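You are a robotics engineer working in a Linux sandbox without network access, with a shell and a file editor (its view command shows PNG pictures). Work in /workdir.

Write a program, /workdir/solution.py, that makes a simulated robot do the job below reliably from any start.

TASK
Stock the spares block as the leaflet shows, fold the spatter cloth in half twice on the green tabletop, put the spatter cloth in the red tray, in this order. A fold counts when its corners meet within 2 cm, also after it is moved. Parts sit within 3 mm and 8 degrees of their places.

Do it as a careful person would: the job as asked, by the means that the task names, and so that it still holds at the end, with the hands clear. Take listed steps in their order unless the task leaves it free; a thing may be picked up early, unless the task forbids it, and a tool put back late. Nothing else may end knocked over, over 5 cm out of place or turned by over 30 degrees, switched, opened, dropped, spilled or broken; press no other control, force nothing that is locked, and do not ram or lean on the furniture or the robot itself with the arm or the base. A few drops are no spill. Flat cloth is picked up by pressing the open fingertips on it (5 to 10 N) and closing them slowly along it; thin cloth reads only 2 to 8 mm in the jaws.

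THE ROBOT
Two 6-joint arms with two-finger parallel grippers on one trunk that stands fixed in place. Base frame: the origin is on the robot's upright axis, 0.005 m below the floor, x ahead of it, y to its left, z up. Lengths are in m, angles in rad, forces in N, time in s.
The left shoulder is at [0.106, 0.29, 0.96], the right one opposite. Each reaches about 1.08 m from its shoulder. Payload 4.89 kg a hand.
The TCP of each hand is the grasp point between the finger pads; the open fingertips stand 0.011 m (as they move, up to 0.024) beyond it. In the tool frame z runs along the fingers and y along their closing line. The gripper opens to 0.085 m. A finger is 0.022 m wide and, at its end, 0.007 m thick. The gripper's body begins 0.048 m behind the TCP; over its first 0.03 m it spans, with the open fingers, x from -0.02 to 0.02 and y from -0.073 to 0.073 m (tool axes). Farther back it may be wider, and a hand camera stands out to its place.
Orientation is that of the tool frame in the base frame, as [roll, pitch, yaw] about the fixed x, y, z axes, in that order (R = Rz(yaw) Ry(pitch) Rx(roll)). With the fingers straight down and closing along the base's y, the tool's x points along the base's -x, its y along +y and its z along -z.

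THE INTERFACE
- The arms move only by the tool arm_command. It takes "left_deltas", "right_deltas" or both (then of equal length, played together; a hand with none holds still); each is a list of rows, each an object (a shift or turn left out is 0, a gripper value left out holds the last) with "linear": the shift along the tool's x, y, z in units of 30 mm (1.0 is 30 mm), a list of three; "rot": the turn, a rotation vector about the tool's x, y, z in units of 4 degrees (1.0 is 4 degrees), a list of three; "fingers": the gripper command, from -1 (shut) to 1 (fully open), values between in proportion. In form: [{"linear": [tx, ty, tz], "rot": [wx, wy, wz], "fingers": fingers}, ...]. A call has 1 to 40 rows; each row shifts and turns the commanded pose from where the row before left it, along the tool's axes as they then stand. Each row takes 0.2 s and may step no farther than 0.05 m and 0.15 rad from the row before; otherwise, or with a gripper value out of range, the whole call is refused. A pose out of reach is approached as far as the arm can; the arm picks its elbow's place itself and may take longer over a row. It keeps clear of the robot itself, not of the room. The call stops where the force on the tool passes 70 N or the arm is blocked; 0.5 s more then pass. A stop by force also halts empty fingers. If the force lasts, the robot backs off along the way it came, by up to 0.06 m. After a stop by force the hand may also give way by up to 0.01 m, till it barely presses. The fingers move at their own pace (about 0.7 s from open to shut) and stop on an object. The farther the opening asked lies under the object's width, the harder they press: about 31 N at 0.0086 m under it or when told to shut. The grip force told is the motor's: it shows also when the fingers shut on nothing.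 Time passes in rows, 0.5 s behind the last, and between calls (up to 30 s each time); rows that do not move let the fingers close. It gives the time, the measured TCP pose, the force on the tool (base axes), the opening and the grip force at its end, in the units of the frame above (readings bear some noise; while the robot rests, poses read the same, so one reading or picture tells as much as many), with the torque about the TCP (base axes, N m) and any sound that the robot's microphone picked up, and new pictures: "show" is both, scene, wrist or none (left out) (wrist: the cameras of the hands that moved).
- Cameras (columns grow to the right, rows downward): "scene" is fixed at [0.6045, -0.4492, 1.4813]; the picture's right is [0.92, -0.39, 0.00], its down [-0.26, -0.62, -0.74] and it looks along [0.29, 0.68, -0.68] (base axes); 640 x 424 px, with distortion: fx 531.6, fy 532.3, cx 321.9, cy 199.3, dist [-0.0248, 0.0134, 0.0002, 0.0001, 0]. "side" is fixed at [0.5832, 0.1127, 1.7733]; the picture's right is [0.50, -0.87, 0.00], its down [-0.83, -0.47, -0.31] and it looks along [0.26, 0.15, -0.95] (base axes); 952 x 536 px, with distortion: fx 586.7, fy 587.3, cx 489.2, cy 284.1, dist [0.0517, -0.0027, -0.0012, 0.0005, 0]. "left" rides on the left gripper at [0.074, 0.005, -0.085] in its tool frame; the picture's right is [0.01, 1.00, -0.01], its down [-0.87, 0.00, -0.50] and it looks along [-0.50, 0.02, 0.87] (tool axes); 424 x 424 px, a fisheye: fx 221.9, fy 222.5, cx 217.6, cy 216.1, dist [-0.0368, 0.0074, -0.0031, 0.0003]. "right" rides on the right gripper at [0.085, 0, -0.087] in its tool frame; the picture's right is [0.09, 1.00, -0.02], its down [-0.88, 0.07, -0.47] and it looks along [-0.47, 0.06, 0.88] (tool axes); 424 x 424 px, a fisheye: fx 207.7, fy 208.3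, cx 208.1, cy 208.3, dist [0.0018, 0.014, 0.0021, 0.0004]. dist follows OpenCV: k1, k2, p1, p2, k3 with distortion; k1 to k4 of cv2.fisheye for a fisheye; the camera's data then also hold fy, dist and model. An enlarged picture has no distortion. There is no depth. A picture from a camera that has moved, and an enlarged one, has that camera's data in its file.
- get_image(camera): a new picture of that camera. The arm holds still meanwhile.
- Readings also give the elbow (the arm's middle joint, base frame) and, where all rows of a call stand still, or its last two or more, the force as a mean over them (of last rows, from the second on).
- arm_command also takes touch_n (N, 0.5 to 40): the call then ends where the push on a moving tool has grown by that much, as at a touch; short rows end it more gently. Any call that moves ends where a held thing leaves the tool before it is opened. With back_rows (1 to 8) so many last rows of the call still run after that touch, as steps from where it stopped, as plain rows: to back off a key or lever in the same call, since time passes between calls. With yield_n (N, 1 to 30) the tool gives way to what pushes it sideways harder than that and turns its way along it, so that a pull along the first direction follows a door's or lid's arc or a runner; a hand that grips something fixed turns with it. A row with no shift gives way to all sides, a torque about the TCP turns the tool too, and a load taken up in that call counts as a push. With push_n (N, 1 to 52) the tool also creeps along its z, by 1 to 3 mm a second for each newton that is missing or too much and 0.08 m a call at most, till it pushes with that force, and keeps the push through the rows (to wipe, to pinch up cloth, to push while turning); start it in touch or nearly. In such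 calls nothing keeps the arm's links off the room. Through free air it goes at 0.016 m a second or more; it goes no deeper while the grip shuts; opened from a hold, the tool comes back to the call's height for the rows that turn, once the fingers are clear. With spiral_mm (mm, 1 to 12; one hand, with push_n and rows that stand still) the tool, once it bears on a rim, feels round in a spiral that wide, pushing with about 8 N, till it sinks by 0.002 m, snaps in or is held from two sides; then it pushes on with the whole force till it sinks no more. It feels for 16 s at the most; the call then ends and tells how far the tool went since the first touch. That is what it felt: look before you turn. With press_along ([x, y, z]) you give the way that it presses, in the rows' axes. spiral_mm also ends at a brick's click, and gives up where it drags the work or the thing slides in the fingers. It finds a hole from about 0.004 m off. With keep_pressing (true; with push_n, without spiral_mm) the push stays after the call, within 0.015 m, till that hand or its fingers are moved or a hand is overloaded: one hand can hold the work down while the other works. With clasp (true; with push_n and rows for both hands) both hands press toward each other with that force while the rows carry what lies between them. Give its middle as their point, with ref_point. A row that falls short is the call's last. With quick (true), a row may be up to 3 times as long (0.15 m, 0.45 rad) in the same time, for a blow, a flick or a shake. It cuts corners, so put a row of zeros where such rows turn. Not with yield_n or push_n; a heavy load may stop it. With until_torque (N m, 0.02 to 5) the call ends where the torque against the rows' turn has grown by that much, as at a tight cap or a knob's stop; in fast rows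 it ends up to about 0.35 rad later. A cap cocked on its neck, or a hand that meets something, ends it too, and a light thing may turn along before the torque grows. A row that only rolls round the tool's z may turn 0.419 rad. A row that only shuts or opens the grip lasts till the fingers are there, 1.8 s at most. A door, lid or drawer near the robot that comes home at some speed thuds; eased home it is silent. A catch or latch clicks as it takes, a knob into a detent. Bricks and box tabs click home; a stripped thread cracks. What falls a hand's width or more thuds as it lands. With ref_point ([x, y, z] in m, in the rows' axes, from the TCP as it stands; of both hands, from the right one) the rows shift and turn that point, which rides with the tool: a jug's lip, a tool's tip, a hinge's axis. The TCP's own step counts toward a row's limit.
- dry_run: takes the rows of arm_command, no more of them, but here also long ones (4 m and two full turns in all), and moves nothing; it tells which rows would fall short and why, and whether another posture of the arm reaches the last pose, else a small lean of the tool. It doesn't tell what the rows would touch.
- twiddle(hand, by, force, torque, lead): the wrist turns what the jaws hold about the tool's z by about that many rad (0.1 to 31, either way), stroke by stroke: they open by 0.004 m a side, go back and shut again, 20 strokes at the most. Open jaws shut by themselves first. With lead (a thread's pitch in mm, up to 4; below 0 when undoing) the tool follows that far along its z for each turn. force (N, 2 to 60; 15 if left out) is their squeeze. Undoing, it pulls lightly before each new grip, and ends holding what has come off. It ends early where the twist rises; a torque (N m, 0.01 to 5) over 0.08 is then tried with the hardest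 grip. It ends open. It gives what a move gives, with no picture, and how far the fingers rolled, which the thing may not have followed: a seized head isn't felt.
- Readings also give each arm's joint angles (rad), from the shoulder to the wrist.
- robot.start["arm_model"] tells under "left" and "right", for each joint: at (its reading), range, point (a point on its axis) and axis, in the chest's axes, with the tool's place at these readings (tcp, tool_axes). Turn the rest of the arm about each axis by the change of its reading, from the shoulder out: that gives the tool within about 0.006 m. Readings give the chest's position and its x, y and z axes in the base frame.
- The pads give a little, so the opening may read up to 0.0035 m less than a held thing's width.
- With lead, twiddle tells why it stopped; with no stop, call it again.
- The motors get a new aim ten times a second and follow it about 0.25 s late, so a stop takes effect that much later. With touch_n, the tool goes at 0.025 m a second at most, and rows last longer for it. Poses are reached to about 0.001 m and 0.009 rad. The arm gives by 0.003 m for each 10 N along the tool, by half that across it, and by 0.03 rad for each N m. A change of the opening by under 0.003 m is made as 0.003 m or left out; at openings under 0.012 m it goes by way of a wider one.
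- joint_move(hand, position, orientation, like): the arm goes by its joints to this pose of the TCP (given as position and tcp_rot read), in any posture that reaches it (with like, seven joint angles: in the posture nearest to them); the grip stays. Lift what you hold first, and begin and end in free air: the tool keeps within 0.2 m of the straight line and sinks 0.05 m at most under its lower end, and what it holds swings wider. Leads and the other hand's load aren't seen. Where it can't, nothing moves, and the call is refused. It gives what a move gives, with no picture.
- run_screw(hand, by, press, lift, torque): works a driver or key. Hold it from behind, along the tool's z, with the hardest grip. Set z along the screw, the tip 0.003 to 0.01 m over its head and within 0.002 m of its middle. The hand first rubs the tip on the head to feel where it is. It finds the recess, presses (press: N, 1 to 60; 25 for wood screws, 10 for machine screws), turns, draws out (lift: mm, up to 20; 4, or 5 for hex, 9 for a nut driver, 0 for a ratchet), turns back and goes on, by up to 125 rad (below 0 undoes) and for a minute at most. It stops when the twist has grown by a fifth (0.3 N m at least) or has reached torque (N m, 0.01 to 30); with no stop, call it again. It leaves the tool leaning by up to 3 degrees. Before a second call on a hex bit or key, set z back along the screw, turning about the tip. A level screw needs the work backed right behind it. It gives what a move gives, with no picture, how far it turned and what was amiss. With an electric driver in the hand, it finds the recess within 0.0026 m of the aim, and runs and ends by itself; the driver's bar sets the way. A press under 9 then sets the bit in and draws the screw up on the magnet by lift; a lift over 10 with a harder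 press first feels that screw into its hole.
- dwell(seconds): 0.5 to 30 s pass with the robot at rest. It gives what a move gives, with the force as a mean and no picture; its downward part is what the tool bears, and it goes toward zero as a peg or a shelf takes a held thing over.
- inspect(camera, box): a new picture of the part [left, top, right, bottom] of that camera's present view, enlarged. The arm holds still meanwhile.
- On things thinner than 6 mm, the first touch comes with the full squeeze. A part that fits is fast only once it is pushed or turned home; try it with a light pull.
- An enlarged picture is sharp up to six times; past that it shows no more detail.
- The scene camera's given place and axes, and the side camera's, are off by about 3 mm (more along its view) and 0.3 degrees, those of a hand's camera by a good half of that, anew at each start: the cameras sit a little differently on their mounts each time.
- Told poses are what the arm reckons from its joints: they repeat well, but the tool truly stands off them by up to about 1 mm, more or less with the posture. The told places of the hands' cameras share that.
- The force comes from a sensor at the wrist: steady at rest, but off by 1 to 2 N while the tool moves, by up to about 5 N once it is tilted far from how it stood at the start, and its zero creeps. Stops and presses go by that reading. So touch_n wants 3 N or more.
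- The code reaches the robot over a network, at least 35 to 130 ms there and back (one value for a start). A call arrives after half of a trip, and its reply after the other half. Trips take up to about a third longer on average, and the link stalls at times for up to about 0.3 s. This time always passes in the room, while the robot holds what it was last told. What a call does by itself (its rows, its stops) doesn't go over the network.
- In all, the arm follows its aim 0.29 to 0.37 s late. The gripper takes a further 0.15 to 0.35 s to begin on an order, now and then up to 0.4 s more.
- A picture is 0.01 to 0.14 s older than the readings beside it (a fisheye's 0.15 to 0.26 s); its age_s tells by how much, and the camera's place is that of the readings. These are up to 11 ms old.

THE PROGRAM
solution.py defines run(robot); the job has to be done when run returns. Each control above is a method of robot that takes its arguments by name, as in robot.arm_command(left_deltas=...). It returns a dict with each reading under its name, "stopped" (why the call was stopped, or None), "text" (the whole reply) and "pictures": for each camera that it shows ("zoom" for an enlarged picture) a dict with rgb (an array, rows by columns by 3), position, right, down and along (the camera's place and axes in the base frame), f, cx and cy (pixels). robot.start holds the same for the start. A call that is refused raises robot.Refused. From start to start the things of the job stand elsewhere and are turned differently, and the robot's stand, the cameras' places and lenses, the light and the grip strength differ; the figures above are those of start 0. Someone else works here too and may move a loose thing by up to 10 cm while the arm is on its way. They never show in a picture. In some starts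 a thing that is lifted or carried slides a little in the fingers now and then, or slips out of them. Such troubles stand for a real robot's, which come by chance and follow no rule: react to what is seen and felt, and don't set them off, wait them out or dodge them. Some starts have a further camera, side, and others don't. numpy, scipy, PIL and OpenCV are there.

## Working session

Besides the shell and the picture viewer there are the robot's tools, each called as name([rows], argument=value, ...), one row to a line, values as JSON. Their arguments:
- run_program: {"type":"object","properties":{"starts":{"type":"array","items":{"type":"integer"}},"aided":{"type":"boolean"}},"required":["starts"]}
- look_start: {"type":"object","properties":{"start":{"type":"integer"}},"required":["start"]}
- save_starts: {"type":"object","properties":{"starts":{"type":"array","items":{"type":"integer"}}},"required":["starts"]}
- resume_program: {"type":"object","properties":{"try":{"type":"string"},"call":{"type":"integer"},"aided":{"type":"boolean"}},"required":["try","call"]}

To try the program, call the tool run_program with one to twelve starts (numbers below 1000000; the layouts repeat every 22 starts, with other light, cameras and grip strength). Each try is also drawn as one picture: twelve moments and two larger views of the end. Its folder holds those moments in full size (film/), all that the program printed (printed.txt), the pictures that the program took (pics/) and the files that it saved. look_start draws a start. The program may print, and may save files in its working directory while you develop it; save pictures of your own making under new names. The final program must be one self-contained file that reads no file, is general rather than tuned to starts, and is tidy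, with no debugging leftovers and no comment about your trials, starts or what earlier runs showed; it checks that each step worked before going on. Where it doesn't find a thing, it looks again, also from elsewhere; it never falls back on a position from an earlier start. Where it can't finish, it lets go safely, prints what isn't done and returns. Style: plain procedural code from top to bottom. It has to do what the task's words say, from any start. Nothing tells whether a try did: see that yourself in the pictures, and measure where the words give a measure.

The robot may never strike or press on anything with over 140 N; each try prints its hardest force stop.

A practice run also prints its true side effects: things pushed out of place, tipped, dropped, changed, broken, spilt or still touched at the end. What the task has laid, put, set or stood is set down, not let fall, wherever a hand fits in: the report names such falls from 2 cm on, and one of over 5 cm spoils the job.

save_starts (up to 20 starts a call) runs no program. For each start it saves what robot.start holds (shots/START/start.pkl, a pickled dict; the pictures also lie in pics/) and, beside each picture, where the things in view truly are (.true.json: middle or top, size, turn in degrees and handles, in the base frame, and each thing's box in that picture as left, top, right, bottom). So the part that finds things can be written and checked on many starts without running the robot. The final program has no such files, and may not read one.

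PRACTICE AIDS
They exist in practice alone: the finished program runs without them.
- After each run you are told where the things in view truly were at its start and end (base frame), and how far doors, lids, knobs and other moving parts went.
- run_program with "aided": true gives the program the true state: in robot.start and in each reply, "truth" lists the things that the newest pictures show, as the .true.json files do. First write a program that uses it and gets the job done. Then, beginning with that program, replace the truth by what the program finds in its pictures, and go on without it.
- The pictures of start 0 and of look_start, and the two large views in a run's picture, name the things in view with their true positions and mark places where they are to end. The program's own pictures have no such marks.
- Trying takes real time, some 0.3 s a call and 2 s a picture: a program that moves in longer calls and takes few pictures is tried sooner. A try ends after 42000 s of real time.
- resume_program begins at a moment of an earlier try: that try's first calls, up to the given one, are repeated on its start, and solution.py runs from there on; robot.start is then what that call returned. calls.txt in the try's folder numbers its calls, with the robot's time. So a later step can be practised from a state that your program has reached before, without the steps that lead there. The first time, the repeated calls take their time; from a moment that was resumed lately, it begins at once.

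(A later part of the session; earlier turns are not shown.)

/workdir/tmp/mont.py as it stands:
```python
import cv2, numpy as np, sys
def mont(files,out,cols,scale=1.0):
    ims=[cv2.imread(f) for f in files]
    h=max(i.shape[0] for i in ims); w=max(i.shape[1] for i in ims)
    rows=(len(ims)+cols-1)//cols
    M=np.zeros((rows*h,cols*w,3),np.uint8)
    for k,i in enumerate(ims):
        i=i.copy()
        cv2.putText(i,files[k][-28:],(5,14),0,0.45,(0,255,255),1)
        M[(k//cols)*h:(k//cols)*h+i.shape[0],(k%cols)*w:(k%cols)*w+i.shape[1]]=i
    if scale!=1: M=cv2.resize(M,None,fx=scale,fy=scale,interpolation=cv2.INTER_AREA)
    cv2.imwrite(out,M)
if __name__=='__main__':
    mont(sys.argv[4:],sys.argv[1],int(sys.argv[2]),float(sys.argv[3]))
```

View /workdir/tmp/m.png

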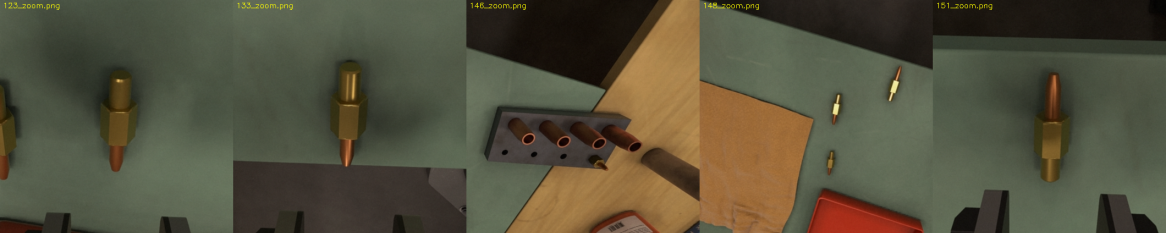

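run_program(starts=[180,181,182,183,184,185,186,187,188,189,190,191])

```text
start 180: the program ran to its end; ended at 558 s after 246 calls; force stops 0; side effects: none; picture: runs/073_start180/film.png
truly, at the start (base frame, m): spares block middle [0.802, 0.411, 0.761], turned -108.0 degrees; gas nozzle middle [0.691, 0.477, 0.764], turned -157.0 degrees; contact tip middle [0.685, 0.263, 0.743], turned 88.0 degrees; gas nozzle middle [0.735, 0.471, 0.764], turned 104.0 degrees; contact tip middle [0.803, 0.188, 0.743], turned 88.0 degrees; gas nozzle middle [0.693, 0.332, 0.764], turned 106.0 degrees; contact tip middle [0.823, 0.262, 0.743], turned 90.0 degrees; gas nozzle middle [0.673, 0.359, 0.764], turned -139.0 degrees; contact tip middle [0.734, 0.227, 0.743], turned 83.0 degrees; spatter cloth middle [0.855, 0.032, 0.739], its own corners [[0.718, 0.18, 0.738], [0.7, -0.098, 0.74], [0.993, -0.101, 0.738], [1.005, 0.14, 0.738]], 97% lying open; green tabletop top [0.924, -0.36, 0.738], turned -95.0 degrees; red tray top [0.995, 0.284, 0.741], turned -102.0 degrees
truly, at the end (base frame, m): spares block middle [0.802, 0.411, 0.761], turned -108.0 degrees; gas nozzle middle [0.803, 0.345, 0.788], turned -173.0 degrees; contact tip middle [0.762, 0.357, 0.772], turned 32.0 degrees; gas nozzle middle [0.841, 0.464, 0.788], turned 22.0 degrees; contact tip middle [0.776, 0.397, 0.772], turned 106.0 degrees; gas nozzle middle [0.829, 0.424, 0.788], turned -142.0 degrees; contact tip middle [0.801, 0.477, 0.772], turned 161.0 degrees; gas nozzle middle [0.815, 0.384, 0.788], turned -85.0 degrees; contact tip middle [0.788, 0.437, 0.772], turned 150.0 degrees; spatter cloth middle [0.984, 0.29, 0.745], its own corners [[0.938, 0.364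, 0.744], [0.941, 0.367, 0.745], [0.944, 0.366, 0.747], [0.942, 0.362, 0.742]], 26% lying open; green tabletop top [0.924, -0.36, 0.738], turned -95.0 degrees; red tray top [0.995, 0.284, 0.741], turned -102.0 degrees

start 181: the program ran to its end; ended at 567 s after 254 calls; force stops 0; side effects: none; picture: runs/073_start181/film.png
truly, at the start (base frame, m): spares block middle [0.815, -0.185, 0.763], turned -122.0 degrees; gas nozzle middle [0.789, -0.11, 0.765], turned 91.0 degrees; contact tip middle [0.711, -0.198, 0.746], turned 51.0 degrees; gas nozzle middle [0.618, -0.265, 0.765], turned -103.0 degrees; contact tip middle [0.67, -0.249, 0.746], turned 45.0 degrees; gas nozzle middle [0.732, -0.149, 0.765], turned 32.0 degrees; contact tip middle [0.738, -0.267, 0.746], turned 60.0 degrees; gas nozzle middle [0.584, -0.312, 0.765], turned -107.0 degrees; contact tip middle [0.737, -0.34, 0.746], turned 65.0 degrees; spatter cloth middle [0.688, -0.517, 0.742], its own corners [[0.649, -0.318, 0.741], [0.488, -0.546, 0.742], [0.736, -0.702, 0.741], [0.875, -0.5, 0.741]], 97% lying open; green tabletop top [0.519, -0.874, 0.74], turned -131.0 degrees; red tray top [0.951, -0.359, 0.744], turned -126.0 degrees; degreaser spray bottle middle [0.82, 0.174, 0.853], turned 65.0 degrees
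truly, at the end (base frame, m): spares block middle [0.815, -0.185, 0.763], turned -122.0 degrees; gas nozzle middle [0.863, -0.143, 0.788], turned 142.0 degrees; contact tip middle [0.787, -0.191, 0.773], turned 44.0 degrees; gas nozzle middle [0.821, -0.213, 0.788], turned -53.0 degrees; contact tip middle [0.765, -0.226, 0.773], turned 47.0 degrees; gas nozzle middle [0.842, -0.178, 0.788], turned 70.0 degrees; contact tip middle [0.83, -0.123, 0.773], turned 29.0 degrees; gas nozzle middle [0.799, -0.246, 0.788], turned -67.0 degrees; contact tip middle [0.808, -0.157, 0.773], turned 48.0 degrees; spatter cloth middle [0.938, -0.353, 0.748], its own corners [[0.853, -0.379, 0.749], [0.851, -0.377, 0.748], [0.856, -0.378, 0.746], [0.856, -0.376, 0.752]], 26% lying open; green tabletop top [0.519, -0.874, 0.74], turned -131.0 degrees; red tray top [0.951, -0.359, 0.744], turned -126.0 degrees; round frame foot middle [0.701, 0.438, 0.761], turned 10.0 degrees

start 182: the program ran to its end; ended at 568 s after 266 calls; force stops 0; side effects: none; picture: runs/073_start182/film.png
truly, at the start (base frame, m): spares block middle [0.719, 0.531, 0.768], turned -76.0 degrees; gas nozzle middle [0.635, 0.521, 0.77], turned 147.0 degrees; contact tip middle [0.665, 0.384, 0.75], turned 114.0 degrees; gas nozzle middle [0.87, 0.602, 0.77], turned -100.0 degrees; contact tip middle [0.649, 0.324, 0.75], turned 67.0 degrees; gas nozzle middle [0.617, 0.475, 0.77], turned -146.0 degrees; contact tip middle [0.731, 0.386, 0.75], turned 118.0 degrees; gas nozzle middle [0.616, 0.39, 0.77], turned -81.0 degrees; contact tip middle [0.756, 0.336, 0.75], turned 81.0 degrees; spatter cloth middle [0.793, 0.164, 0.745], its own corners [[0.628, 0.281, 0.744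], [0.667, 0.005, 0.745], [0.955, 0.063, 0.744], [0.916, 0.305, 0.744]], 97% lying open; green tabletop top [0.963, -0.213, 0.743], turned -87.0 degrees; red tray top [0.918, 0.436, 0.748], turned -91.0 degrees; short steel tube middle [0.455, 0.724, 0.803], turned 104.0 degrees
truly, at the end (base frame, m): spares block middle [0.719, 0.531, 0.768], turned -76.0 degrees; gas nozzle middle [0.755, 0.474, 0.795], turned 118.0 degrees; contact tip middle [0.692, 0.547, 0.779], turned 138.0 degrees; gas nozzle middle [0.724, 0.6, 0.795], turned -53.0 degrees; contact tip middle [0.681, 0.589, 0.779], turned 148.0 degrees; gas nozzle middle [0.746, 0.515, 0.795], turned -68.0 degrees; contact tip middle [0.713, 0.463, 0.779], turned 75.0 degrees; gas nozzle middle [0.735, 0.558, 0.795], turned 5.0 degrees; contact tip middle [0.703, 0.505, 0.779], turned 136.0 degrees; spatter cloth middle [0.907, 0.444, 0.751], its own corners [[0.85, 0.515, 0.75], [0.853, 0.511, 0.752], [0.853, 0.506, 0.754], [0.852, 0.513, 0.748]], 26% lying open; green tabletop top [0.963, -0.213, 0.743], turned -87.0 degrees; red tray top [0.918, 0.436, 0.748], turned -91.0 degrees; short steel tube middle [0.455, 0.724, 0.803], turned 104.0 degrees

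start 183: the program ran to its end; ended at 148 s after 80 calls; force stops 0; side effects: none; picture: runs/073_start183/film.png
truly, at the start (base frame, m): spares block middle [0.723, 0.508, 0.772], turned -87.0 degrees; gas nozzle middle [0.632, 0.472, 0.774], turned 72.0 degrees; contact tip middle [0.682, 0.379, 0.754], turned 106.0 degrees; gas nozzle middle [0.634, 0.42, 0.774], turned 39.0 degrees; contact tip middle [0.65, 0.33, 0.754], turned 110.0 degrees; gas nozzle middle [0.868, 0.608, 0.774], turned 110.0 degrees; contact tip middle [0.78, 0.4, 0.754], turned 86.0 degrees; gas nozzle middle [0.638, 0.276, 0.774], turned 141.0 degrees; contact tip middle [0.772, 0.326, 0.754], turned 87.0 degrees; spatter cloth middle [0.869, 0.171, 0.75], its own corners [[0.733, 0.322, 0.749], [0.711, 0.044, 0.75], [1.004, 0.037, 0.749], [1.02, 0.281, 0.749]], 97% lying open; green tabletop top [0.981, -0.21, 0.748], turned -87.0 degrees; red tray top [0.925, 0.445, 0.752], turned -89.0 degrees; blue work t-shirt middle [0.799, -0.25, 0.771], its own corners (two of the hem, then the upper outer ends) [[0.863, -0.048, 0.749], [0.794, -0.192, 0.749], [0.916, -0.277, 0.76], [0.868, -0.12, 0.764]], the middle of its top edge [0.823, -0.411, 0.789], 23% lying open
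truly, at the end (base frame, m): spares block middle [0.723, 0.508, 0.772], turned -87.0 degrees; gas nozzle middle [0.742, 0.573, 0.799], turned 71.0 degrees; contact tip middle [0.682, 0.379, 0.754], turned 106.0 degrees; gas nozzle middle [0.666, 0.428, 0.768], turned 57.0 degrees; contact tip middle [0.65, 0.33, 0.754], turned 110.0 degrees; gas nozzle middle [0.868, 0.608, 0.774], turned 110.0 degrees; contact tip middle [0.78, 0.4, 0.754], turned 86.0 degrees; gas nozzle middle [0.638, 0.276, 0.774], turned 141.0 degrees; contact tip middle [0.772, 0.326, 0.754], turned 87.0 degrees; spatter cloth middle [0.869, 0.171, 0.75], its own corners [[0.733, 0.322, 0.749], [0.711, 0.044, 0.75], [1.004, 0.037, 0.749], [1.02, 0.281, 0.749]], 97% lying open; green tabletop top [0.981, -0.21, 0.748], turned -87.0 degrees; red tray top [0.925, 0.445, 0.752], turned -89.0 degrees
Stopped: a gas nozzle could not be seated. Not done: stock the spares block; fold the spatter cloth twice and put it in the red tray.

start 184: the program ran to its end; ended at 581 s after 262 calls; force stops 0; side effects: none; picture: runs/073_start184/film.png
truly, at the start (base frame, m): spares block middle [0.845, 0.504, 0.758], turned -82.0 degrees; gas nozzle middle [0.745, 0.622, 0.761], turned -8.0 degrees; contact tip middle [0.782, 0.377, 0.741], turned 59.0 degrees; gas nozzle middle [0.772, 0.454, 0.761], turned 175.0 degrees; contact tip middle [0.777, 0.31, 0.741], turned 82.0 degrees; gas nozzle middle [0.722, 0.286, 0.761], turned -32.0 degrees; contact tip middle [0.865, 0.361, 0.741], turned 82.0 degrees; gas nozzle middle [0.828, 0.613, 0.761], turned -80.0 degrees; contact tip middle [0.839, 0.307, 0.741], turned 85.0 degrees; spatter cloth middle [0.947, 0.153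, 0.737], its own corners [[0.805, 0.298, 0.736], [0.794, 0.019, 0.737], [1.088, 0.024, 0.736], [1.093, 0.269, 0.736]], 98% lying open; green tabletop top [1.048, -0.236, 0.735], turned -90.0 degrees; red tray top [1.021, 0.456, 0.739], turned -89.0 degrees; short steel tube middle [0.676, 0.719, 0.795], turned -73.0 degrees
truly, at the end (base frame, m): spares block middle [0.845, 0.504, 0.758], turned -82.0 degrees; gas nozzle middle [0.856, 0.568, 0.784], turned -36.0 degrees; contact tip middle [0.827, 0.481, 0.769], turned 76.0 degrees; gas nozzle middle [0.868, 0.487, 0.784], turned -129.0 degrees; contact tip middle [0.822, 0.522, 0.769], turned 120.0 degrees; gas nozzle middle [0.863, 0.527, 0.784], turned 69.0 degrees; contact tip middle [0.832, 0.441, 0.769], turned 120.0 degrees; gas nozzle middle [0.873, 0.446, 0.784], turned -143.0 degrees; contact tip middle [0.816, 0.563, 0.769], turned 150.0 degrees; spatter cloth middle [0.977, 0.407, 0.754], its own corners [[0.939, 0.375, 0.761], [0.937, 0.379, 0.762], [0.943, 0.391, 0.778], [0.947, 0.364, 0.75]], 16% lying open; green tabletop top [1.048, -0.236, 0.735], turned -90.0 degrees; red tray top [1.021, 0.456, 0.739], turned -89.0 degrees
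Stopped: the cloth lies in a heap. Not done: fold the spatter cloth twice and put it in the red tray.

start 185: the program ran to its end; ended at 540 s after 252 calls; force stops 0; side effects: none; picture: runs/073_start185/film.png
truly, at the start (base frame, m): spares block middle [0.9, -0.182, 0.76], turned -134.0 degrees; gas nozzle middle [0.821, -0.109, 0.762], turned 23.0 degrees; contact tip middle [0.731, -0.196, 0.742], turned 43.0 degrees; gas nozzle middle [0.85, -0.063, 0.762], turned -108.0 degrees; contact tip middle [0.717, -0.257, 0.742], turned 46.0 degrees; gas nozzle middle [0.677, -0.228, 0.762], turned -113.0 degrees; contact tip middle [0.806, -0.259, 0.742], turned 46.0 degrees; gas nozzle middle [0.779, -0.188, 0.762], turned -153.0 degrees; contact tip middle [0.77, -0.327, 0.742], turned 48.0 degrees; spatter cloth middle [0.677, -0.47, 0.737], its own corners [[0.688, -0.268, 0.737], [0.475, -0.448, 0.738], [0.677, -0.661, 0.737], [0.861, -0.499, 0.737]], 97% lying open; green tabletop top [0.492, -0.818, 0.736], turned -137.0 degrees; red tray top [0.955, -0.365, 0.74], turned -136.0 degrees; blue work t-shirt middle [0.346, -0.704, 0.758], its own corners (two of the hem, then the upper outer ends) [[0.541, -0.624, 0.737], [0.386, -0.663, 0.737], [0.399, -0.811, 0.748], [0.49, -0.674, 0.752]], the middle of its top edge [0.237, -0.824, 0.777], 23% lying open; degreaser spray bottle middle [0.913, 0.202, 0.848], turned 170.0 degrees
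truly, at the end (base frame, m): spares block middle [0.9, -0.182, 0.76], turned -134.0 degrees; gas nozzle middle [0.93, -0.182, 0.787], turned 37.0 degrees; contact tip middle [0.87, -0.182, 0.771], turned 31.0 degrees; gas nozzle middle [0.901, -0.211, 0.787], turned -107.0 degrees; contact tip middle [0.839, -0.213, 0.771], turned 30.0 degrees; gas nozzle middle [0.87, -0.242, 0.787], turned -98.0 degrees; contact tip middle [0.929, -0.121, 0.771], turned 74.0 degrees; gas nozzle middle [0.959, -0.151, 0.787], turned -141.0 degrees; contact tip middle [0.899, -0.152, 0.771], turned 45.0 degrees; spatter cloth middle [0.944, -0.361, 0.744], its own corners [[0.855, -0.369, 0.744], [0.853, -0.365, 0.743], [0.858, -0.37, 0.741], [0.859, -0.368, 0.746]], 26% lying open; green tabletop top [0.492, -0.818, 0.736], turned -137.0 degrees; red tray top [0.955, -0.365, 0.74], turned -136.0 degrees

start 186: the program ran to its end; ended at 516 s after 249 calls; force stops 0; side effects: none; picture: runs/073_start186/film.png
truly, at the start (base frame, m): spares block middle [0.885, -0.13, 0.767], turned -139.0 degrees; gas nozzle middle [0.881, 0.008, 0.77], turned 124.0 degrees; contact tip middle [0.753, -0.137, 0.748], turned 15.0 degrees; gas nozzle middle [0.565, -0.315, 0.77], turned 177.0 degrees; contact tip middle [0.716, -0.224, 0.748], turned 39.0 degrees; gas nozzle middle [0.823, -0.041, 0.77], turned -112.0 degrees; contact tip middle [0.78, -0.208, 0.748], turned 41.0 degrees; gas nozzle middle [0.917, -0.012, 0.77], turned -35.0 degrees; contact tip middle [0.801, -0.307, 0.748], turned 32.0 degrees; spatter cloth middle [0.709, -0.42, 0.743], its own corners [[0.697, -0.218, 0.743], [0.506, -0.422, 0.744], [0.731, -0.61, 0.743], [0.895, -0.429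, 0.743]], 96% lying open; green tabletop top [0.524, -0.8, 0.742], turned -134.0 degrees; red tray top [0.998, -0.279, 0.746], turned -147.0 degrees; blue work t-shirt middle [0.372, -0.693, 0.764], its own corners (two of the hem, then the upper outer ends) [[0.563, -0.604, 0.743], [0.41, -0.65, 0.743], [0.43, -0.798, 0.754], [0.514, -0.656, 0.758]], the middle of its top edge [0.269, -0.819, 0.783], 23% lying open
truly, at the end (base frame, m): spares block middle [0.885, -0.13, 0.767], turned -139.0 degrees; gas nozzle middle [0.883, -0.161, 0.795], turned 141.0 degrees; contact tip middle [0.853, -0.128, 0.779], turned 30.0 degrees; gas nozzle middle [0.848, -0.191, 0.795], turned -169.0 degrees; contact tip middle [0.819, -0.157, 0.779], turned 29.0 degrees; gas nozzle middle [0.916, -0.132, 0.795], turned -96.0 degrees; contact tip middle [0.921, -0.07, 0.779], turned 45.0 degrees; gas nozzle middle [0.951, -0.103, 0.795], turned -16.0 degrees; contact tip middle [0.887, -0.099, 0.779], turned 30.0 degrees; spatter cloth middle [0.99, -0.274, 0.753], its own corners [[0.903, -0.269, 0.753], [0.897, -0.268, 0.752], [0.903, -0.264, 0.749], [0.908, -0.265, 0.756]], 25% lying open; green tabletop top [0.524, -0.8, 0.742], turned -134.0 degrees; red tray top [0.998, -0.279, 0.746], turned -147.0 degrees

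start 187: the program ran to its end; ended at 545 s after 247 calls; force stops 0; side effects: none; picture: runs/073_start187/film.png
truly, at the start (base frame, m): spares block middle [0.772, 0.426, 0.772], turned -98.0 degrees; gas nozzle middle [0.756, 0.54, 0.774], turned -140.0 degrees; contact tip middle [0.664, 0.304, 0.755], turned 97.0 degrees; gas nozzle middle [0.719, 0.472, 0.774], turned 145.0 degrees; contact tip middle [0.686, 0.268, 0.755], turned 87.0 degrees; gas nozzle middle [0.657, 0.118, 0.774], turned 159.0 degrees; contact tip middle [0.785, 0.236, 0.755], turned 93.0 degrees; gas nozzle middle [0.66, 0.378, 0.774], turned -84.0 degrees; contact tip middle [0.757, 0.307, 0.755], turned 105.0 degrees; spatter cloth middle [0.864, 0.074, 0.751], its own corners [[0.715, 0.211, 0.75], [0.719, -0.067, 0.752], [1.011, -0.048, 0.75], [1.004, 0.197, 0.75]], 97% lying open; green tabletop top [0.966, -0.3, 0.75], turned -91.0 degrees; red tray top [0.967, 0.364, 0.754], turned -105.0 degrees
truly, at the end (base frame, m): spares block middle [0.772, 0.426, 0.772], turned -98.0 degrees; gas nozzle middle [0.801, 0.483, 0.797], turned -170.0 degrees; contact tip middle [0.743, 0.37, 0.782], turned 121.0 degrees; gas nozzle middle [0.795, 0.443, 0.797], turned -171.0 degrees; contact tip middle [0.749, 0.41, 0.782], turned 81.0 degrees; gas nozzle middle [0.782, 0.364, 0.797], turned -111.0 degrees; contact tip middle [0.755, 0.449, 0.782], turned 120.0 degrees; gas nozzle middle [0.789, 0.403, 0.797], turned -28.0 degrees; contact tip middle [0.761, 0.489, 0.782], turned 135.0 degrees; spatter cloth middle [0.963, 0.359, 0.758], its own corners [[0.88, 0.321, 0.756], [0.884, 0.323, 0.758], [0.887, 0.325, 0.76], [0.884, 0.315, 0.755]], 27%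 lying open; green tabletop top [0.966, -0.3, 0.75], turned -91.0 degrees; red tray top [0.967, 0.364, 0.754], turned -105.0 degrees

start 188: the program ran to its end; ended at 539 s after 245 calls; force stops 0; side effects: none; picture: runs/073_start188/film.png
truly, at the start (base frame, m): spares block middle [0.92, -0.114, 0.759], turned -119.0 degrees; gas nozzle middle [0.983, -0.024, 0.762], turned 39.0 degrees; contact tip middle [0.779, -0.157, 0.742], turned 52.0 degrees; gas nozzle middle [0.809, -0.059, 0.762], turned -68.0 degrees; contact tip middle [0.747, -0.2, 0.742], turned 66.0 degrees; gas nozzle middle [0.852, -0.055, 0.762], turned -18.0 degrees; contact tip middle [0.834, -0.207, 0.742], turned 50.0 degrees; gas nozzle middle [0.784, -0.123, 0.762], turned -41.0 degrees; contact tip middle [0.837, -0.29, 0.742], turned 61.0 degrees; spatter cloth middle [0.736, -0.413, 0.737], its own corners [[0.731, -0.211, 0.737], [0.533, -0.407, 0.738], [0.751, -0.604, 0.737], [0.921, -0.429, 0.737]], 96% lying open; green tabletop top [0.543, -0.772, 0.736], turned -134.0 degrees; red tray top [1.036, -0.287, 0.74], turned -134.0 degrees; blue work t-shirt middle [0.391, -0.666, 0.758], its own corners (two of the hem, then the upper outer ends) [[0.582, -0.576, 0.737], [0.429, -0.623, 0.737], [0.45, -0.771, 0.748], [0.533, -0.629, 0.752]], the middle of its top edge [0.288, -0.793, 0.777], 23% lying open; brush jar middle [0.879, 0.264, 0.791], turned -126.0 degrees
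truly, at the end (base frame, m): spares block middle [0.92, -0.114, 0.759], turned -119.0 degrees; gas nozzle middle [0.97, -0.069, 0.786], turned 40.0 degrees; contact tip middle [0.89, -0.122, 0.771], turned 50.0 degrees; gas nozzle middle [0.907, -0.179, 0.786], turned -36.0 degrees; contact tip middle [0.87, -0.159, 0.771], turned 90.0 degrees; gas nozzle middle [0.949, -0.106, 0.786], turned 32.0 degrees; contact tip middle [0.932, -0.048, 0.771], turned 73.0 degrees; gas nozzle middle [0.928, -0.143, 0.786], turned -41.0 degrees; contact tip middle [0.912, -0.085, 0.771], turned 56.0 degrees; spatter cloth middle [1.028, -0.287, 0.745], its own corners [[0.937, -0.298, 0.744], [0.945, -0.283, 0.742], [0.948, -0.288, 0.741], [0.949, -0.289, 0.752]], 26% lying open; green tabletop top [0.543, -0.772, 0.736], turned -134.0 degrees; red tray top [1.036, -0.287, 0.74], turned -134.0 degrees; blue work t-shirt middle [0.391, -0.666, 0.758], its own corners (two of the hem, then the upper outer ends) [[0.582, -0.576, 0.737], [0.429, -0.623, 0.737], [0.45, -0.771, 0.748], [0.533, -0.629, 0.752]], the middle of its top edge [0.288, -0.793, 0.777], 23% lying open

start 189: the program ran to its end; ended at 587 s after 252 calls; force stops 0; side effects: none; picture: runs/073_start189/film.png
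truly, at the start (base frame, m): spares block middle [0.728, 0.439, 0.768], turned -98.0 degrees; gas nozzle middle [0.624, 0.36, 0.771], turned 45.0 degrees; contact tip middle [0.666, 0.316, 0.75], turned 98.0 degrees; gas nozzle middle [0.652, 0.521, 0.771], turned 32.0 degrees; contact tip middle [0.655, 0.278, 0.75], turned 80.0 degrees; gas nozzle middle [0.645, 0.394, 0.771], turned -112.0 degrees; contact tip middle [0.731, 0.322, 0.75], turned 87.0 degrees; gas nozzle middle [0.612, 0.214, 0.771], turned 41.0 degrees; contact tip middle [0.825, 0.28, 0.75], turned 57.0 degrees; spatter cloth middle [0.8, 0.077, 0.746], its own corners [[0.654, 0.216, 0.745], [0.654, -0.062, 0.746], [0.947, -0.047, 0.745], [0.943, 0.196, 0.745]], 96% lying open; green tabletop top [0.927, -0.293, 0.744], turned -90.0 degrees; red tray top [0.947, 0.424, 0.748], turned -90.0 degrees; blue work t-shirt middle [0.744, -0.323, 0.767], its own corners (two of the hem, then the upper outer ends) [[0.818, -0.125, 0.745], [0.741, -0.265, 0.745], [0.859, -0.357, 0.756], [0.819, -0.197, 0.76]], the middle of its top edge [0.758, -0.485, 0.785], 23% lying open
truly, at the end (base frame, m): spares block middle [0.727, 0.441, 0.768], turned -97.0 degrees; gas nozzle middle [0.746, 0.416, 0.795], turned 97.0 degrees; contact tip middle [0.702, 0.422, 0.78], turned 104.0 degrees; gas nozzle middle [0.751, 0.459, 0.795], turned 32.0 degrees; contact tip middle [0.697, 0.379, 0.78], turned -175.0 degrees; gas nozzle middle [0.757, 0.502, 0.795], turned -67.0 degrees; contact tip middle [0.713, 0.508, 0.78], turned 138.0 degrees; gas nozzle middle [0.739, 0.373, 0.795], turned 107.0 degrees; contact tip middle [0.708, 0.464, 0.78], turned 135.0 degrees; spatter cloth middle [0.937, 0.41,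 0.751], its own corners [[0.878, 0.348, 0.751], [0.874, 0.35, 0.751], [0.874, 0.356, 0.754], [0.879, 0.347, 0.749]], 26% lying open; green tabletop top [0.927, -0.293, 0.744], turned -90.0 degrees; red tray top [0.947, 0.424, 0.748], turned -90.0 degrees

start 190: the program ran to its end; ended at 562 s after 267 calls; force stops 0; side effects: none; picture: runs/073_start190/film.png
truly, at the start (base frame, m): spares block middle [0.893, -0.156, 0.762], turned -139.0 degrees; gas nozzle middle [0.739, -0.136, 0.764], turned -36.0 degrees; contact tip middle [0.726, -0.172, 0.744], turned 64.0 degrees; gas nozzle middle [0.777, -0.189, 0.764], turned 74.0 degrees; contact tip middle [0.719, -0.219, 0.744], turned 38.0 degrees; gas nozzle middle [0.835, -0.089, 0.764], turned -65.0 degrees; contact tip middle [0.83, -0.257, 0.744], turned 44.0 degrees; gas nozzle middle [0.781, -0.094, 0.764], turned -75.0 degrees; contact tip middle [0.818, -0.347, 0.744], turned 37.0 degrees; spatter cloth middle [0.717, -0.443, 0.74], its own corners [[0.705, -0.242, 0.739], [0.515, -0.444, 0.74], [0.74, -0.633, 0.739], [0.904, -0.449, 0.739]], 94% lying open; green tabletop top [0.538, -0.827, 0.738], turned -132.0 degrees; red tray top [1.006, -0.31, 0.742], turned -130.0 degrees; blue work t-shirt middle [0.382, -0.726, 0.761], its own corners (two of the hem, then the upper outer ends) [[0.57, -0.63, 0.739], [0.419, -0.682, 0.739], [0.445, -0.829, 0.75], [0.523, -0.684, 0.754]], the middle of its top edge [0.284, -0.856, 0.779], 23% lying open
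truly, at the end (base frame, m): spares block middle [0.893, -0.156, 0.762], turned -139.0 degrees; gas nozzle middle [0.86, -0.214, 0.788], turned -49.0 degrees; contact tip middle [0.832, -0.182, 0.773], turned 30.0 degrees; gas nozzle middle [0.955, -0.13, 0.788], turned 59.0 degrees; contact tip middle [0.864, -0.154, 0.773], turned 30.0 degrees; gas nozzle middle [0.923, -0.158, 0.788], turned -50.0 degrees; contact tip middle [0.927, -0.098, 0.773], turned 45.0 degrees; gas nozzle middle [0.891, -0.185, 0.788], turned -60.0 degrees; contact tip middle [0.896, -0.126, 0.773], turned 30.0 degrees; spatter cloth middle [0.997, -0.314, 0.746], its own corners [[0.91, -0.325, 0.746], [0.908, -0.323, 0.745], [0.911, -0.324, 0.743], [0.913, -0.321, 0.748]], 25% lying open; green tabletop top [0.538, -0.827, 0.738], turned -132.0 degrees; red tray top [1.006, -0.31, 0.742], turned -130.0 degrees

start 191: the program ran to its end; ended at 549 s after 246 calls; force stops 0; side effects: none; picture: runs/073_start191/film.png
truly, at the start (base frame, m): spares block middle [0.782, -0.24, 0.769], turned -135.0 degrees; gas nozzle middle [0.772, -0.102, 0.772], turned 69.0 degrees; contact tip middle [0.664, -0.277, 0.752], turned 39.0 degrees; gas nozzle middle [0.64, -0.229, 0.772], turned -41.0 degrees; contact tip middle [0.615, -0.279, 0.752], turned 35.0 degrees; gas nozzle middle [0.725, -0.141, 0.772], turned 77.0 degrees; contact tip middle [0.703, -0.33, 0.752], turned 47.0 degrees; gas nozzle middle [0.891, -0.177, 0.772], turned -92.0 degrees; contact tip middle [0.653, -0.357, 0.752], turned 45.0 degrees; spatter cloth middle [0.622, -0.539, 0.748], its own corners [[0.63, -0.338, 0.747], [0.42, -0.52, 0.748], [0.625, -0.731, 0.747], [0.807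, -0.567, 0.747]], 97% lying open; green tabletop top [0.412, -0.887, 0.746], turned -136.0 degrees; red tray top [0.921, -0.366, 0.75], turned -130.0 degrees; blue work t-shirt middle [0.263, -0.776, 0.769], its own corners (two of the hem, then the upper outer ends) [[0.456, -0.692, 0.748], [0.302, -0.734, 0.748], [0.319, -0.883, 0.759], [0.406, -0.743, 0.762]], the middle of its top edge [0.157, -0.9, 0.787], 23% lying open; round frame foot middle [0.75, 0.431, 0.765], turned -46.0 degrees; round frame foot middle [0.766, 0.388, 0.765], turned -66.0 degrees; round frame foot middle [0.793, 0.473, 0.765], turned -46.0 degrees
truly, at the end (base frame, m): spares block middle [0.782, -0.24, 0.769], turned -135.0 degrees; gas nozzle middle [0.811, -0.24, 0.795], turned 100.0 degrees; contact tip middle [0.782, -0.211, 0.78], turned 105.0 degrees; gas nozzle middle [0.781, -0.269, 0.795], turned -28.0 degrees; contact tip middle [0.724, -0.269, 0.78], turned 3.0 degrees; gas nozzle middle [0.752, -0.297, 0.795], turned 96.0 degrees; contact tip middle [0.812, -0.182, 0.78], turned 15.0 degrees; gas nozzle middle [0.84, -0.211, 0.795], turned -123.0 degrees; contact tip middle [0.752, -0.24, 0.78], turned 14.0 degrees; spatter cloth middle [0.899, -0.366, 0.756], its own corners [[0.816, -0.382, 0.756], [0.81, -0.387, 0.756], [0.812, -0.383, 0.753], [0.82, -0.382, 0.758]], 26% lying open; green tabletop top [0.412, -0.887, 0.746], turned -136.0 degrees; red tray top [0.921, -0.366, 0.75], turned -130.0 degrees
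```

View /workdir/runs/073_start183/film.png

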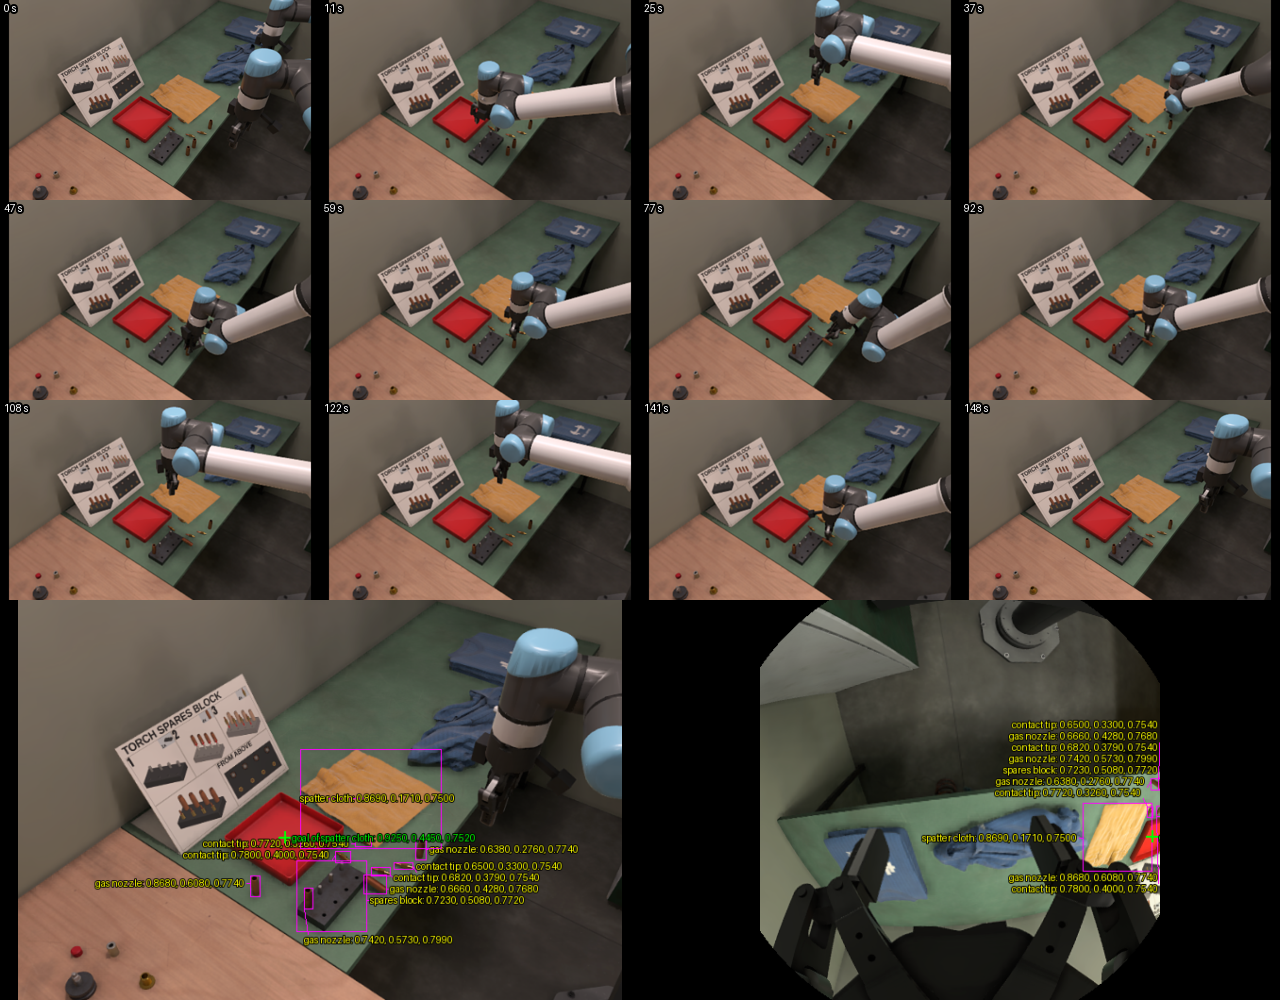

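View /workdir/runs/073_start184/film.png

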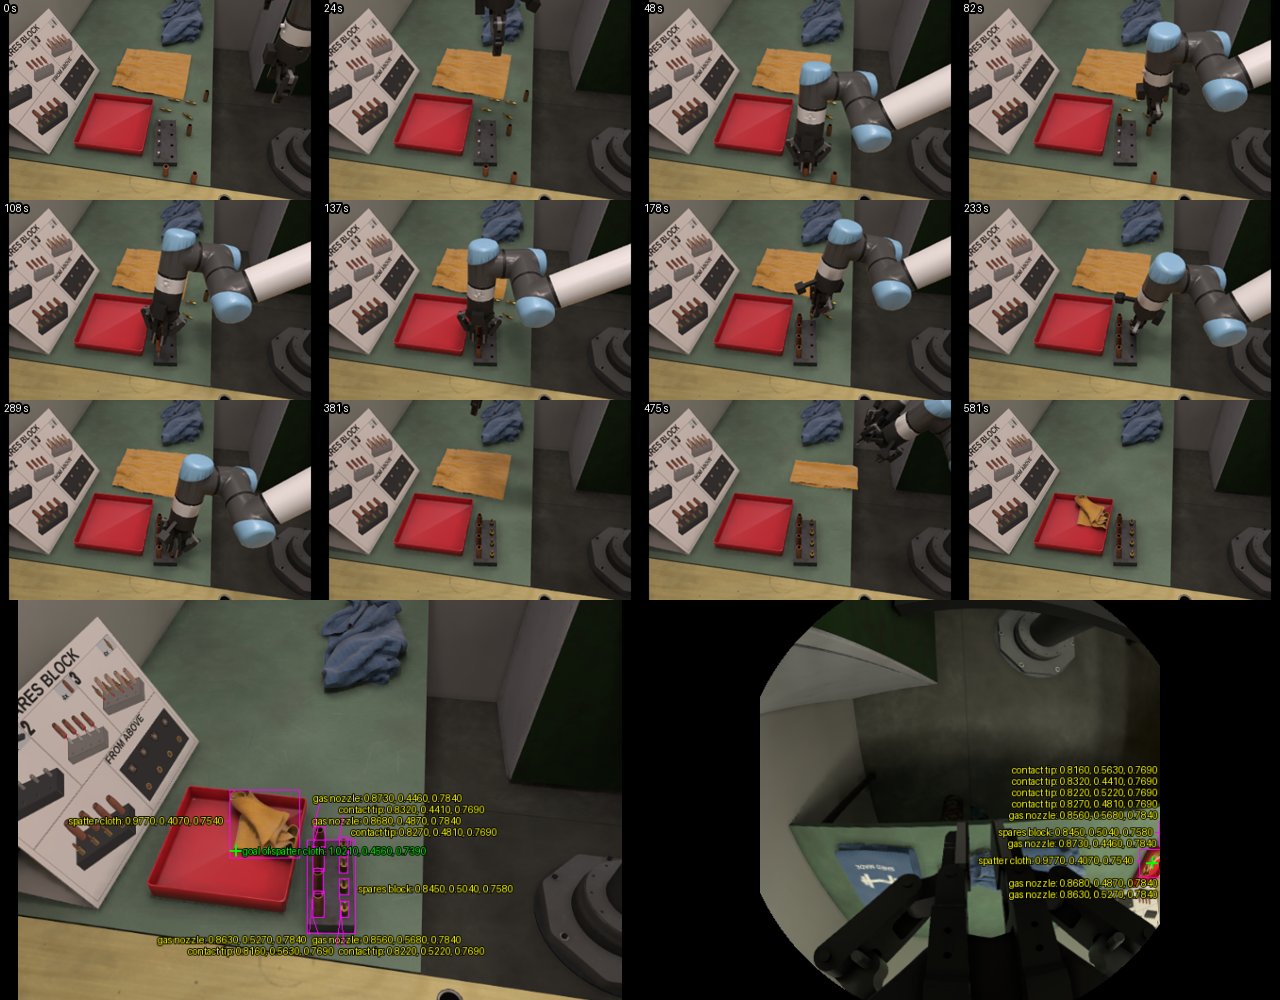

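```bash
cd /workdir && sed -n 22,80p runs/073_start183/calls.txt | tr '\n' ';'; echo; ls runs/073_start183/pics | grep png | tr '\n' ' '; echo; sed -n 235,262p runs/073_start184/calls.txt | tr '\n' ';'; echo; ls runs/073_start184/pics | grep png | tail -20 | tr '\n' ' '; cat mk fin; cat src/dev2.py; cat src/xf.py
```

```text
22 38.0 s arm_command;23 42.0 s arm_command;24 42.1 s inspect;25 43.5 s arm_command;26 45.9 s arm_command;27 47.2 s arm_command;28 49.5 s arm_command;29 49.6 s inspect;30 50.6 s arm_command;31 53.1 s arm_command;32 54.4 s arm_command;33 55.7 s arm_command;34 55.7 s inspect;35 59.1 s arm_command;36 59.2 s inspect;37 60.5 s arm_command;38 62.9 s arm_command;39 64.4 s arm_command;40 65.9 s arm_command;41 68.5 s arm_command;42 68.6 s get_image;43 68.8 s inspect;44 69.4 s inspect;45 71.6 s inspect;46 77.1 s arm_command;47 77.1 s inspect;48 82.3 s arm_command;49 82.3 s get_image;50 82.6 s inspect;51 83.1 s inspect;52 85.2 s inspect;53 92.0 s arm_command;54 92.1 s inspect;55 100.6 s arm_command;56 100.6 s get_image;57 100.9 s inspect;58 101.4 s inspect;59 104.0 s inspect;60 105.8 s inspect;61 107.8 s inspect;62 109.0 s inspect;63 110.0 s inspect;64 114.6 s arm_command;65 114.7 s inspect;66 118.7 s arm_command;67 118.7 s get_image;68 119.0 s inspect;69 119.5 s inspect;70 121.5 s inspect;71 126.5 s arm_command;72 126.6 s inspect;73 131.4 s arm_command;74 131.5 s get_image;75 131.8 s inspect;76 132.3 s inspect;77 134.3 s inspect;78 141.0 s arm_command;79 141.0 s inspect;80 148.5 s arm_command;
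000_left.png 000_right.png 000_scene.png 000_side.png 002_left.png 005_left.png 006_zoom.png 008_zoom.png 011_zoom.png 013_zoom.png 016_zoom.png 018_left.png 019_zoom.png 020_zoom.png 021_zoom.png 023_zoom.png 031_zoom.png 037_zoom.png 043_zoom.png 046_zoom.png 053_left.png 054_zoom.png 055_zoom.png 057_zoom.png 060_zoom.png 063_left.png 064_zoom.png 065_zoom.png 066_zoom.png 069_zoom.png 072_left.png 073_zoom.png 074_zoom.png 075_zoom.png 076_zoom.png 077_zoom.png 079_zoom.png 080_zoom.png 083_zoom.png 085_left.png 086_zoom.png 087_zoom.png 088_zoom.png 091_zoom.png 094_left.png 095_zoom.png 096_zoom.png 097_zoom.png 100_zoom.png 
235 514.9 s arm_command;236 515.0 s get_image;237 516.1 s arm_command;238 518.6 s arm_command;239 520.7 s arm_command;240 529.5 s arm_command;241 530.6 s arm_command;242 532.0 s arm_command;243 536.8 s arm_command;244 536.9 s get_image;245 541.2 s arm_command;246 543.4 s arm_command;247 545.1 s arm_command;248 548.3 s arm_command;249 550.8 s arm_command;250 555.0 s arm_command;251 558.0 s arm_command;252 558.1 s get_image;253 560.4 s arm_command;254 561.8 s arm_command;255 567.4 s arm_command;256 569.0 s arm_command;257 572.1 s arm_command;258 575.3 s arm_command;259 575.5 s get_image;260 577.2 s arm_command;261 577.3 s get_image;262 581.1 s arm_command;
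207_left.png 208_zoom.png 209_zoom.png 211_left.png 221_left.png 224_left.png 225_right.png 233_left.png 242_left.png 243_right.png 249_left.png 252_left.png 259_left.png 267_left.png 276_left.png 279_left.png 288_left.png 297_left.png 304_left.png 306_left.png #!/bin/bash
cd /workdir; cat src/a_base.py src/c_plan.py src/d_see.py src/e_survey.py src/f_parts.py $(ls src/[gh]_*.py 2>/dev/null) src/dev.py $(for x in "$@"; do echo src/$x.py; done) > solution.py && python -c "import solution"
#!/bin/bash
cd /workdir; cat src/a_base.py src/c_plan.py src/d_see.py src/e_survey.py src/f_parts.py src/g_cloth.py src/h_run.py > solution.py && python -c "import solution" && wc solution.py

def gaps():
    t = [t for t in last_truth() if t["name"] == "spatter cloth"]
    if not t or "own_corners" not in t[0]: return ""
    C = np.array(t[0]["own_corners"]); D = np.linalg.norm(C[:, None] - C, axis=2) * 1000
    return f" GAP {D[0, 3]:.0f} {D[1, 2]:.0f} max {D.max():.0f}"
def st(): return cloth_truth() + gaps() + f" w {S['width']['left'] * 1000:.1f} {S['width']['right'] * 1000:.1f} g {S['grip']['left']:.0f} {S['grip']['right']:.0f}"
_le = seen_corner
def seen_corner(h, e, f):
    r = _le(h, e, f); P("  seen_corner", h, rel(r), cloth_truth()); return r
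PEEK = [0]
def peek(hold):
    c = np.mean([S["pose"][h][0] for h in hold], 0)
    zoom("scene", c * [1, 1, 0.5] + [0, 0, S["top"] / 2] + 0.03 * S["inward"], 0.2); P("  peek", S["robot"].n, st())
_cc = carry_cloth
def carry_cloth(hold, edge, path, **k):
    was = holding_cloth(hold) and "opening" not in k
    r = _cc(hold, edge, path, **k)
    err = max(np.linalg.norm(S["pose"][h][0] - clamp_pose(h, hold, edge, *path[-1])[0]) for h in hold)
    if err > 0.003: P("  SHORT", S["robot"].n, round(err * 1000), short(path[-1]))
    if was and not r: P("  LOST")
    if was and (PEEK[0] or not r): peek(hold)
    return r
_wf = work_fingers
def work_fingers(hold, edge, path):
    if len(path) == 9 and path[0][3] == 0.014 and PEEK[0]: peek(HANDS)
    _wf(hold, edge, path)
_co = clamp_overhang
def clamp_overhang(asides, middle):
    r = _co(asides, middle); P(S["robot"].n, "clamp", rel(middle), "->", r and (short(list(r[0].values())[0]), short(r[1])), st()); return r
trace("see_cloth", after=lambda: cloth_truth() + gaps())
trace("slide_cloth", "see_tray", "shape_as_expected", only_bad=True)
def start(robot):
    begin(Spy(robot))
    S["robot"].get_image(camera="scene"); true_world(last_truth()); S["loose"] = []
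    S["seated"] = {(k["name"], i): seated_part(k, i) for k in KINDS for i in range(4)}
    return nearest_hand(S["tray"].mean(0))

trace("seat_part", "overlook", "sight_block", "look_at_part", "take", "set_down", "hover_over_seat", "insert", "go", "update_block", "staging", only_bad=True)
trace("survey", after=lambda: world()[:200])
_run = run
def run(robot): PEEK[0] = 1; _run(Spy(robot))
```

```bash
cd /workdir/runs/073_start183/pics && python3 ../../../tmp/mont.py ../../../tmp/m.png 4 0.7 046_zoom.png 054_zoom.png 055_zoom.png 060_zoom.png 069_zoom.png 083_zoom.png 091_zoom.png 100_zoom.png; cd ../../073_start184/pics; python3 ../../../tmp/mont.py ../../../tmp/m2.png 3 1.0 267_left.png 276_left.png 279_left.png 288_left.png 297_left.png 306_left.png
```

```text
(no output)
```

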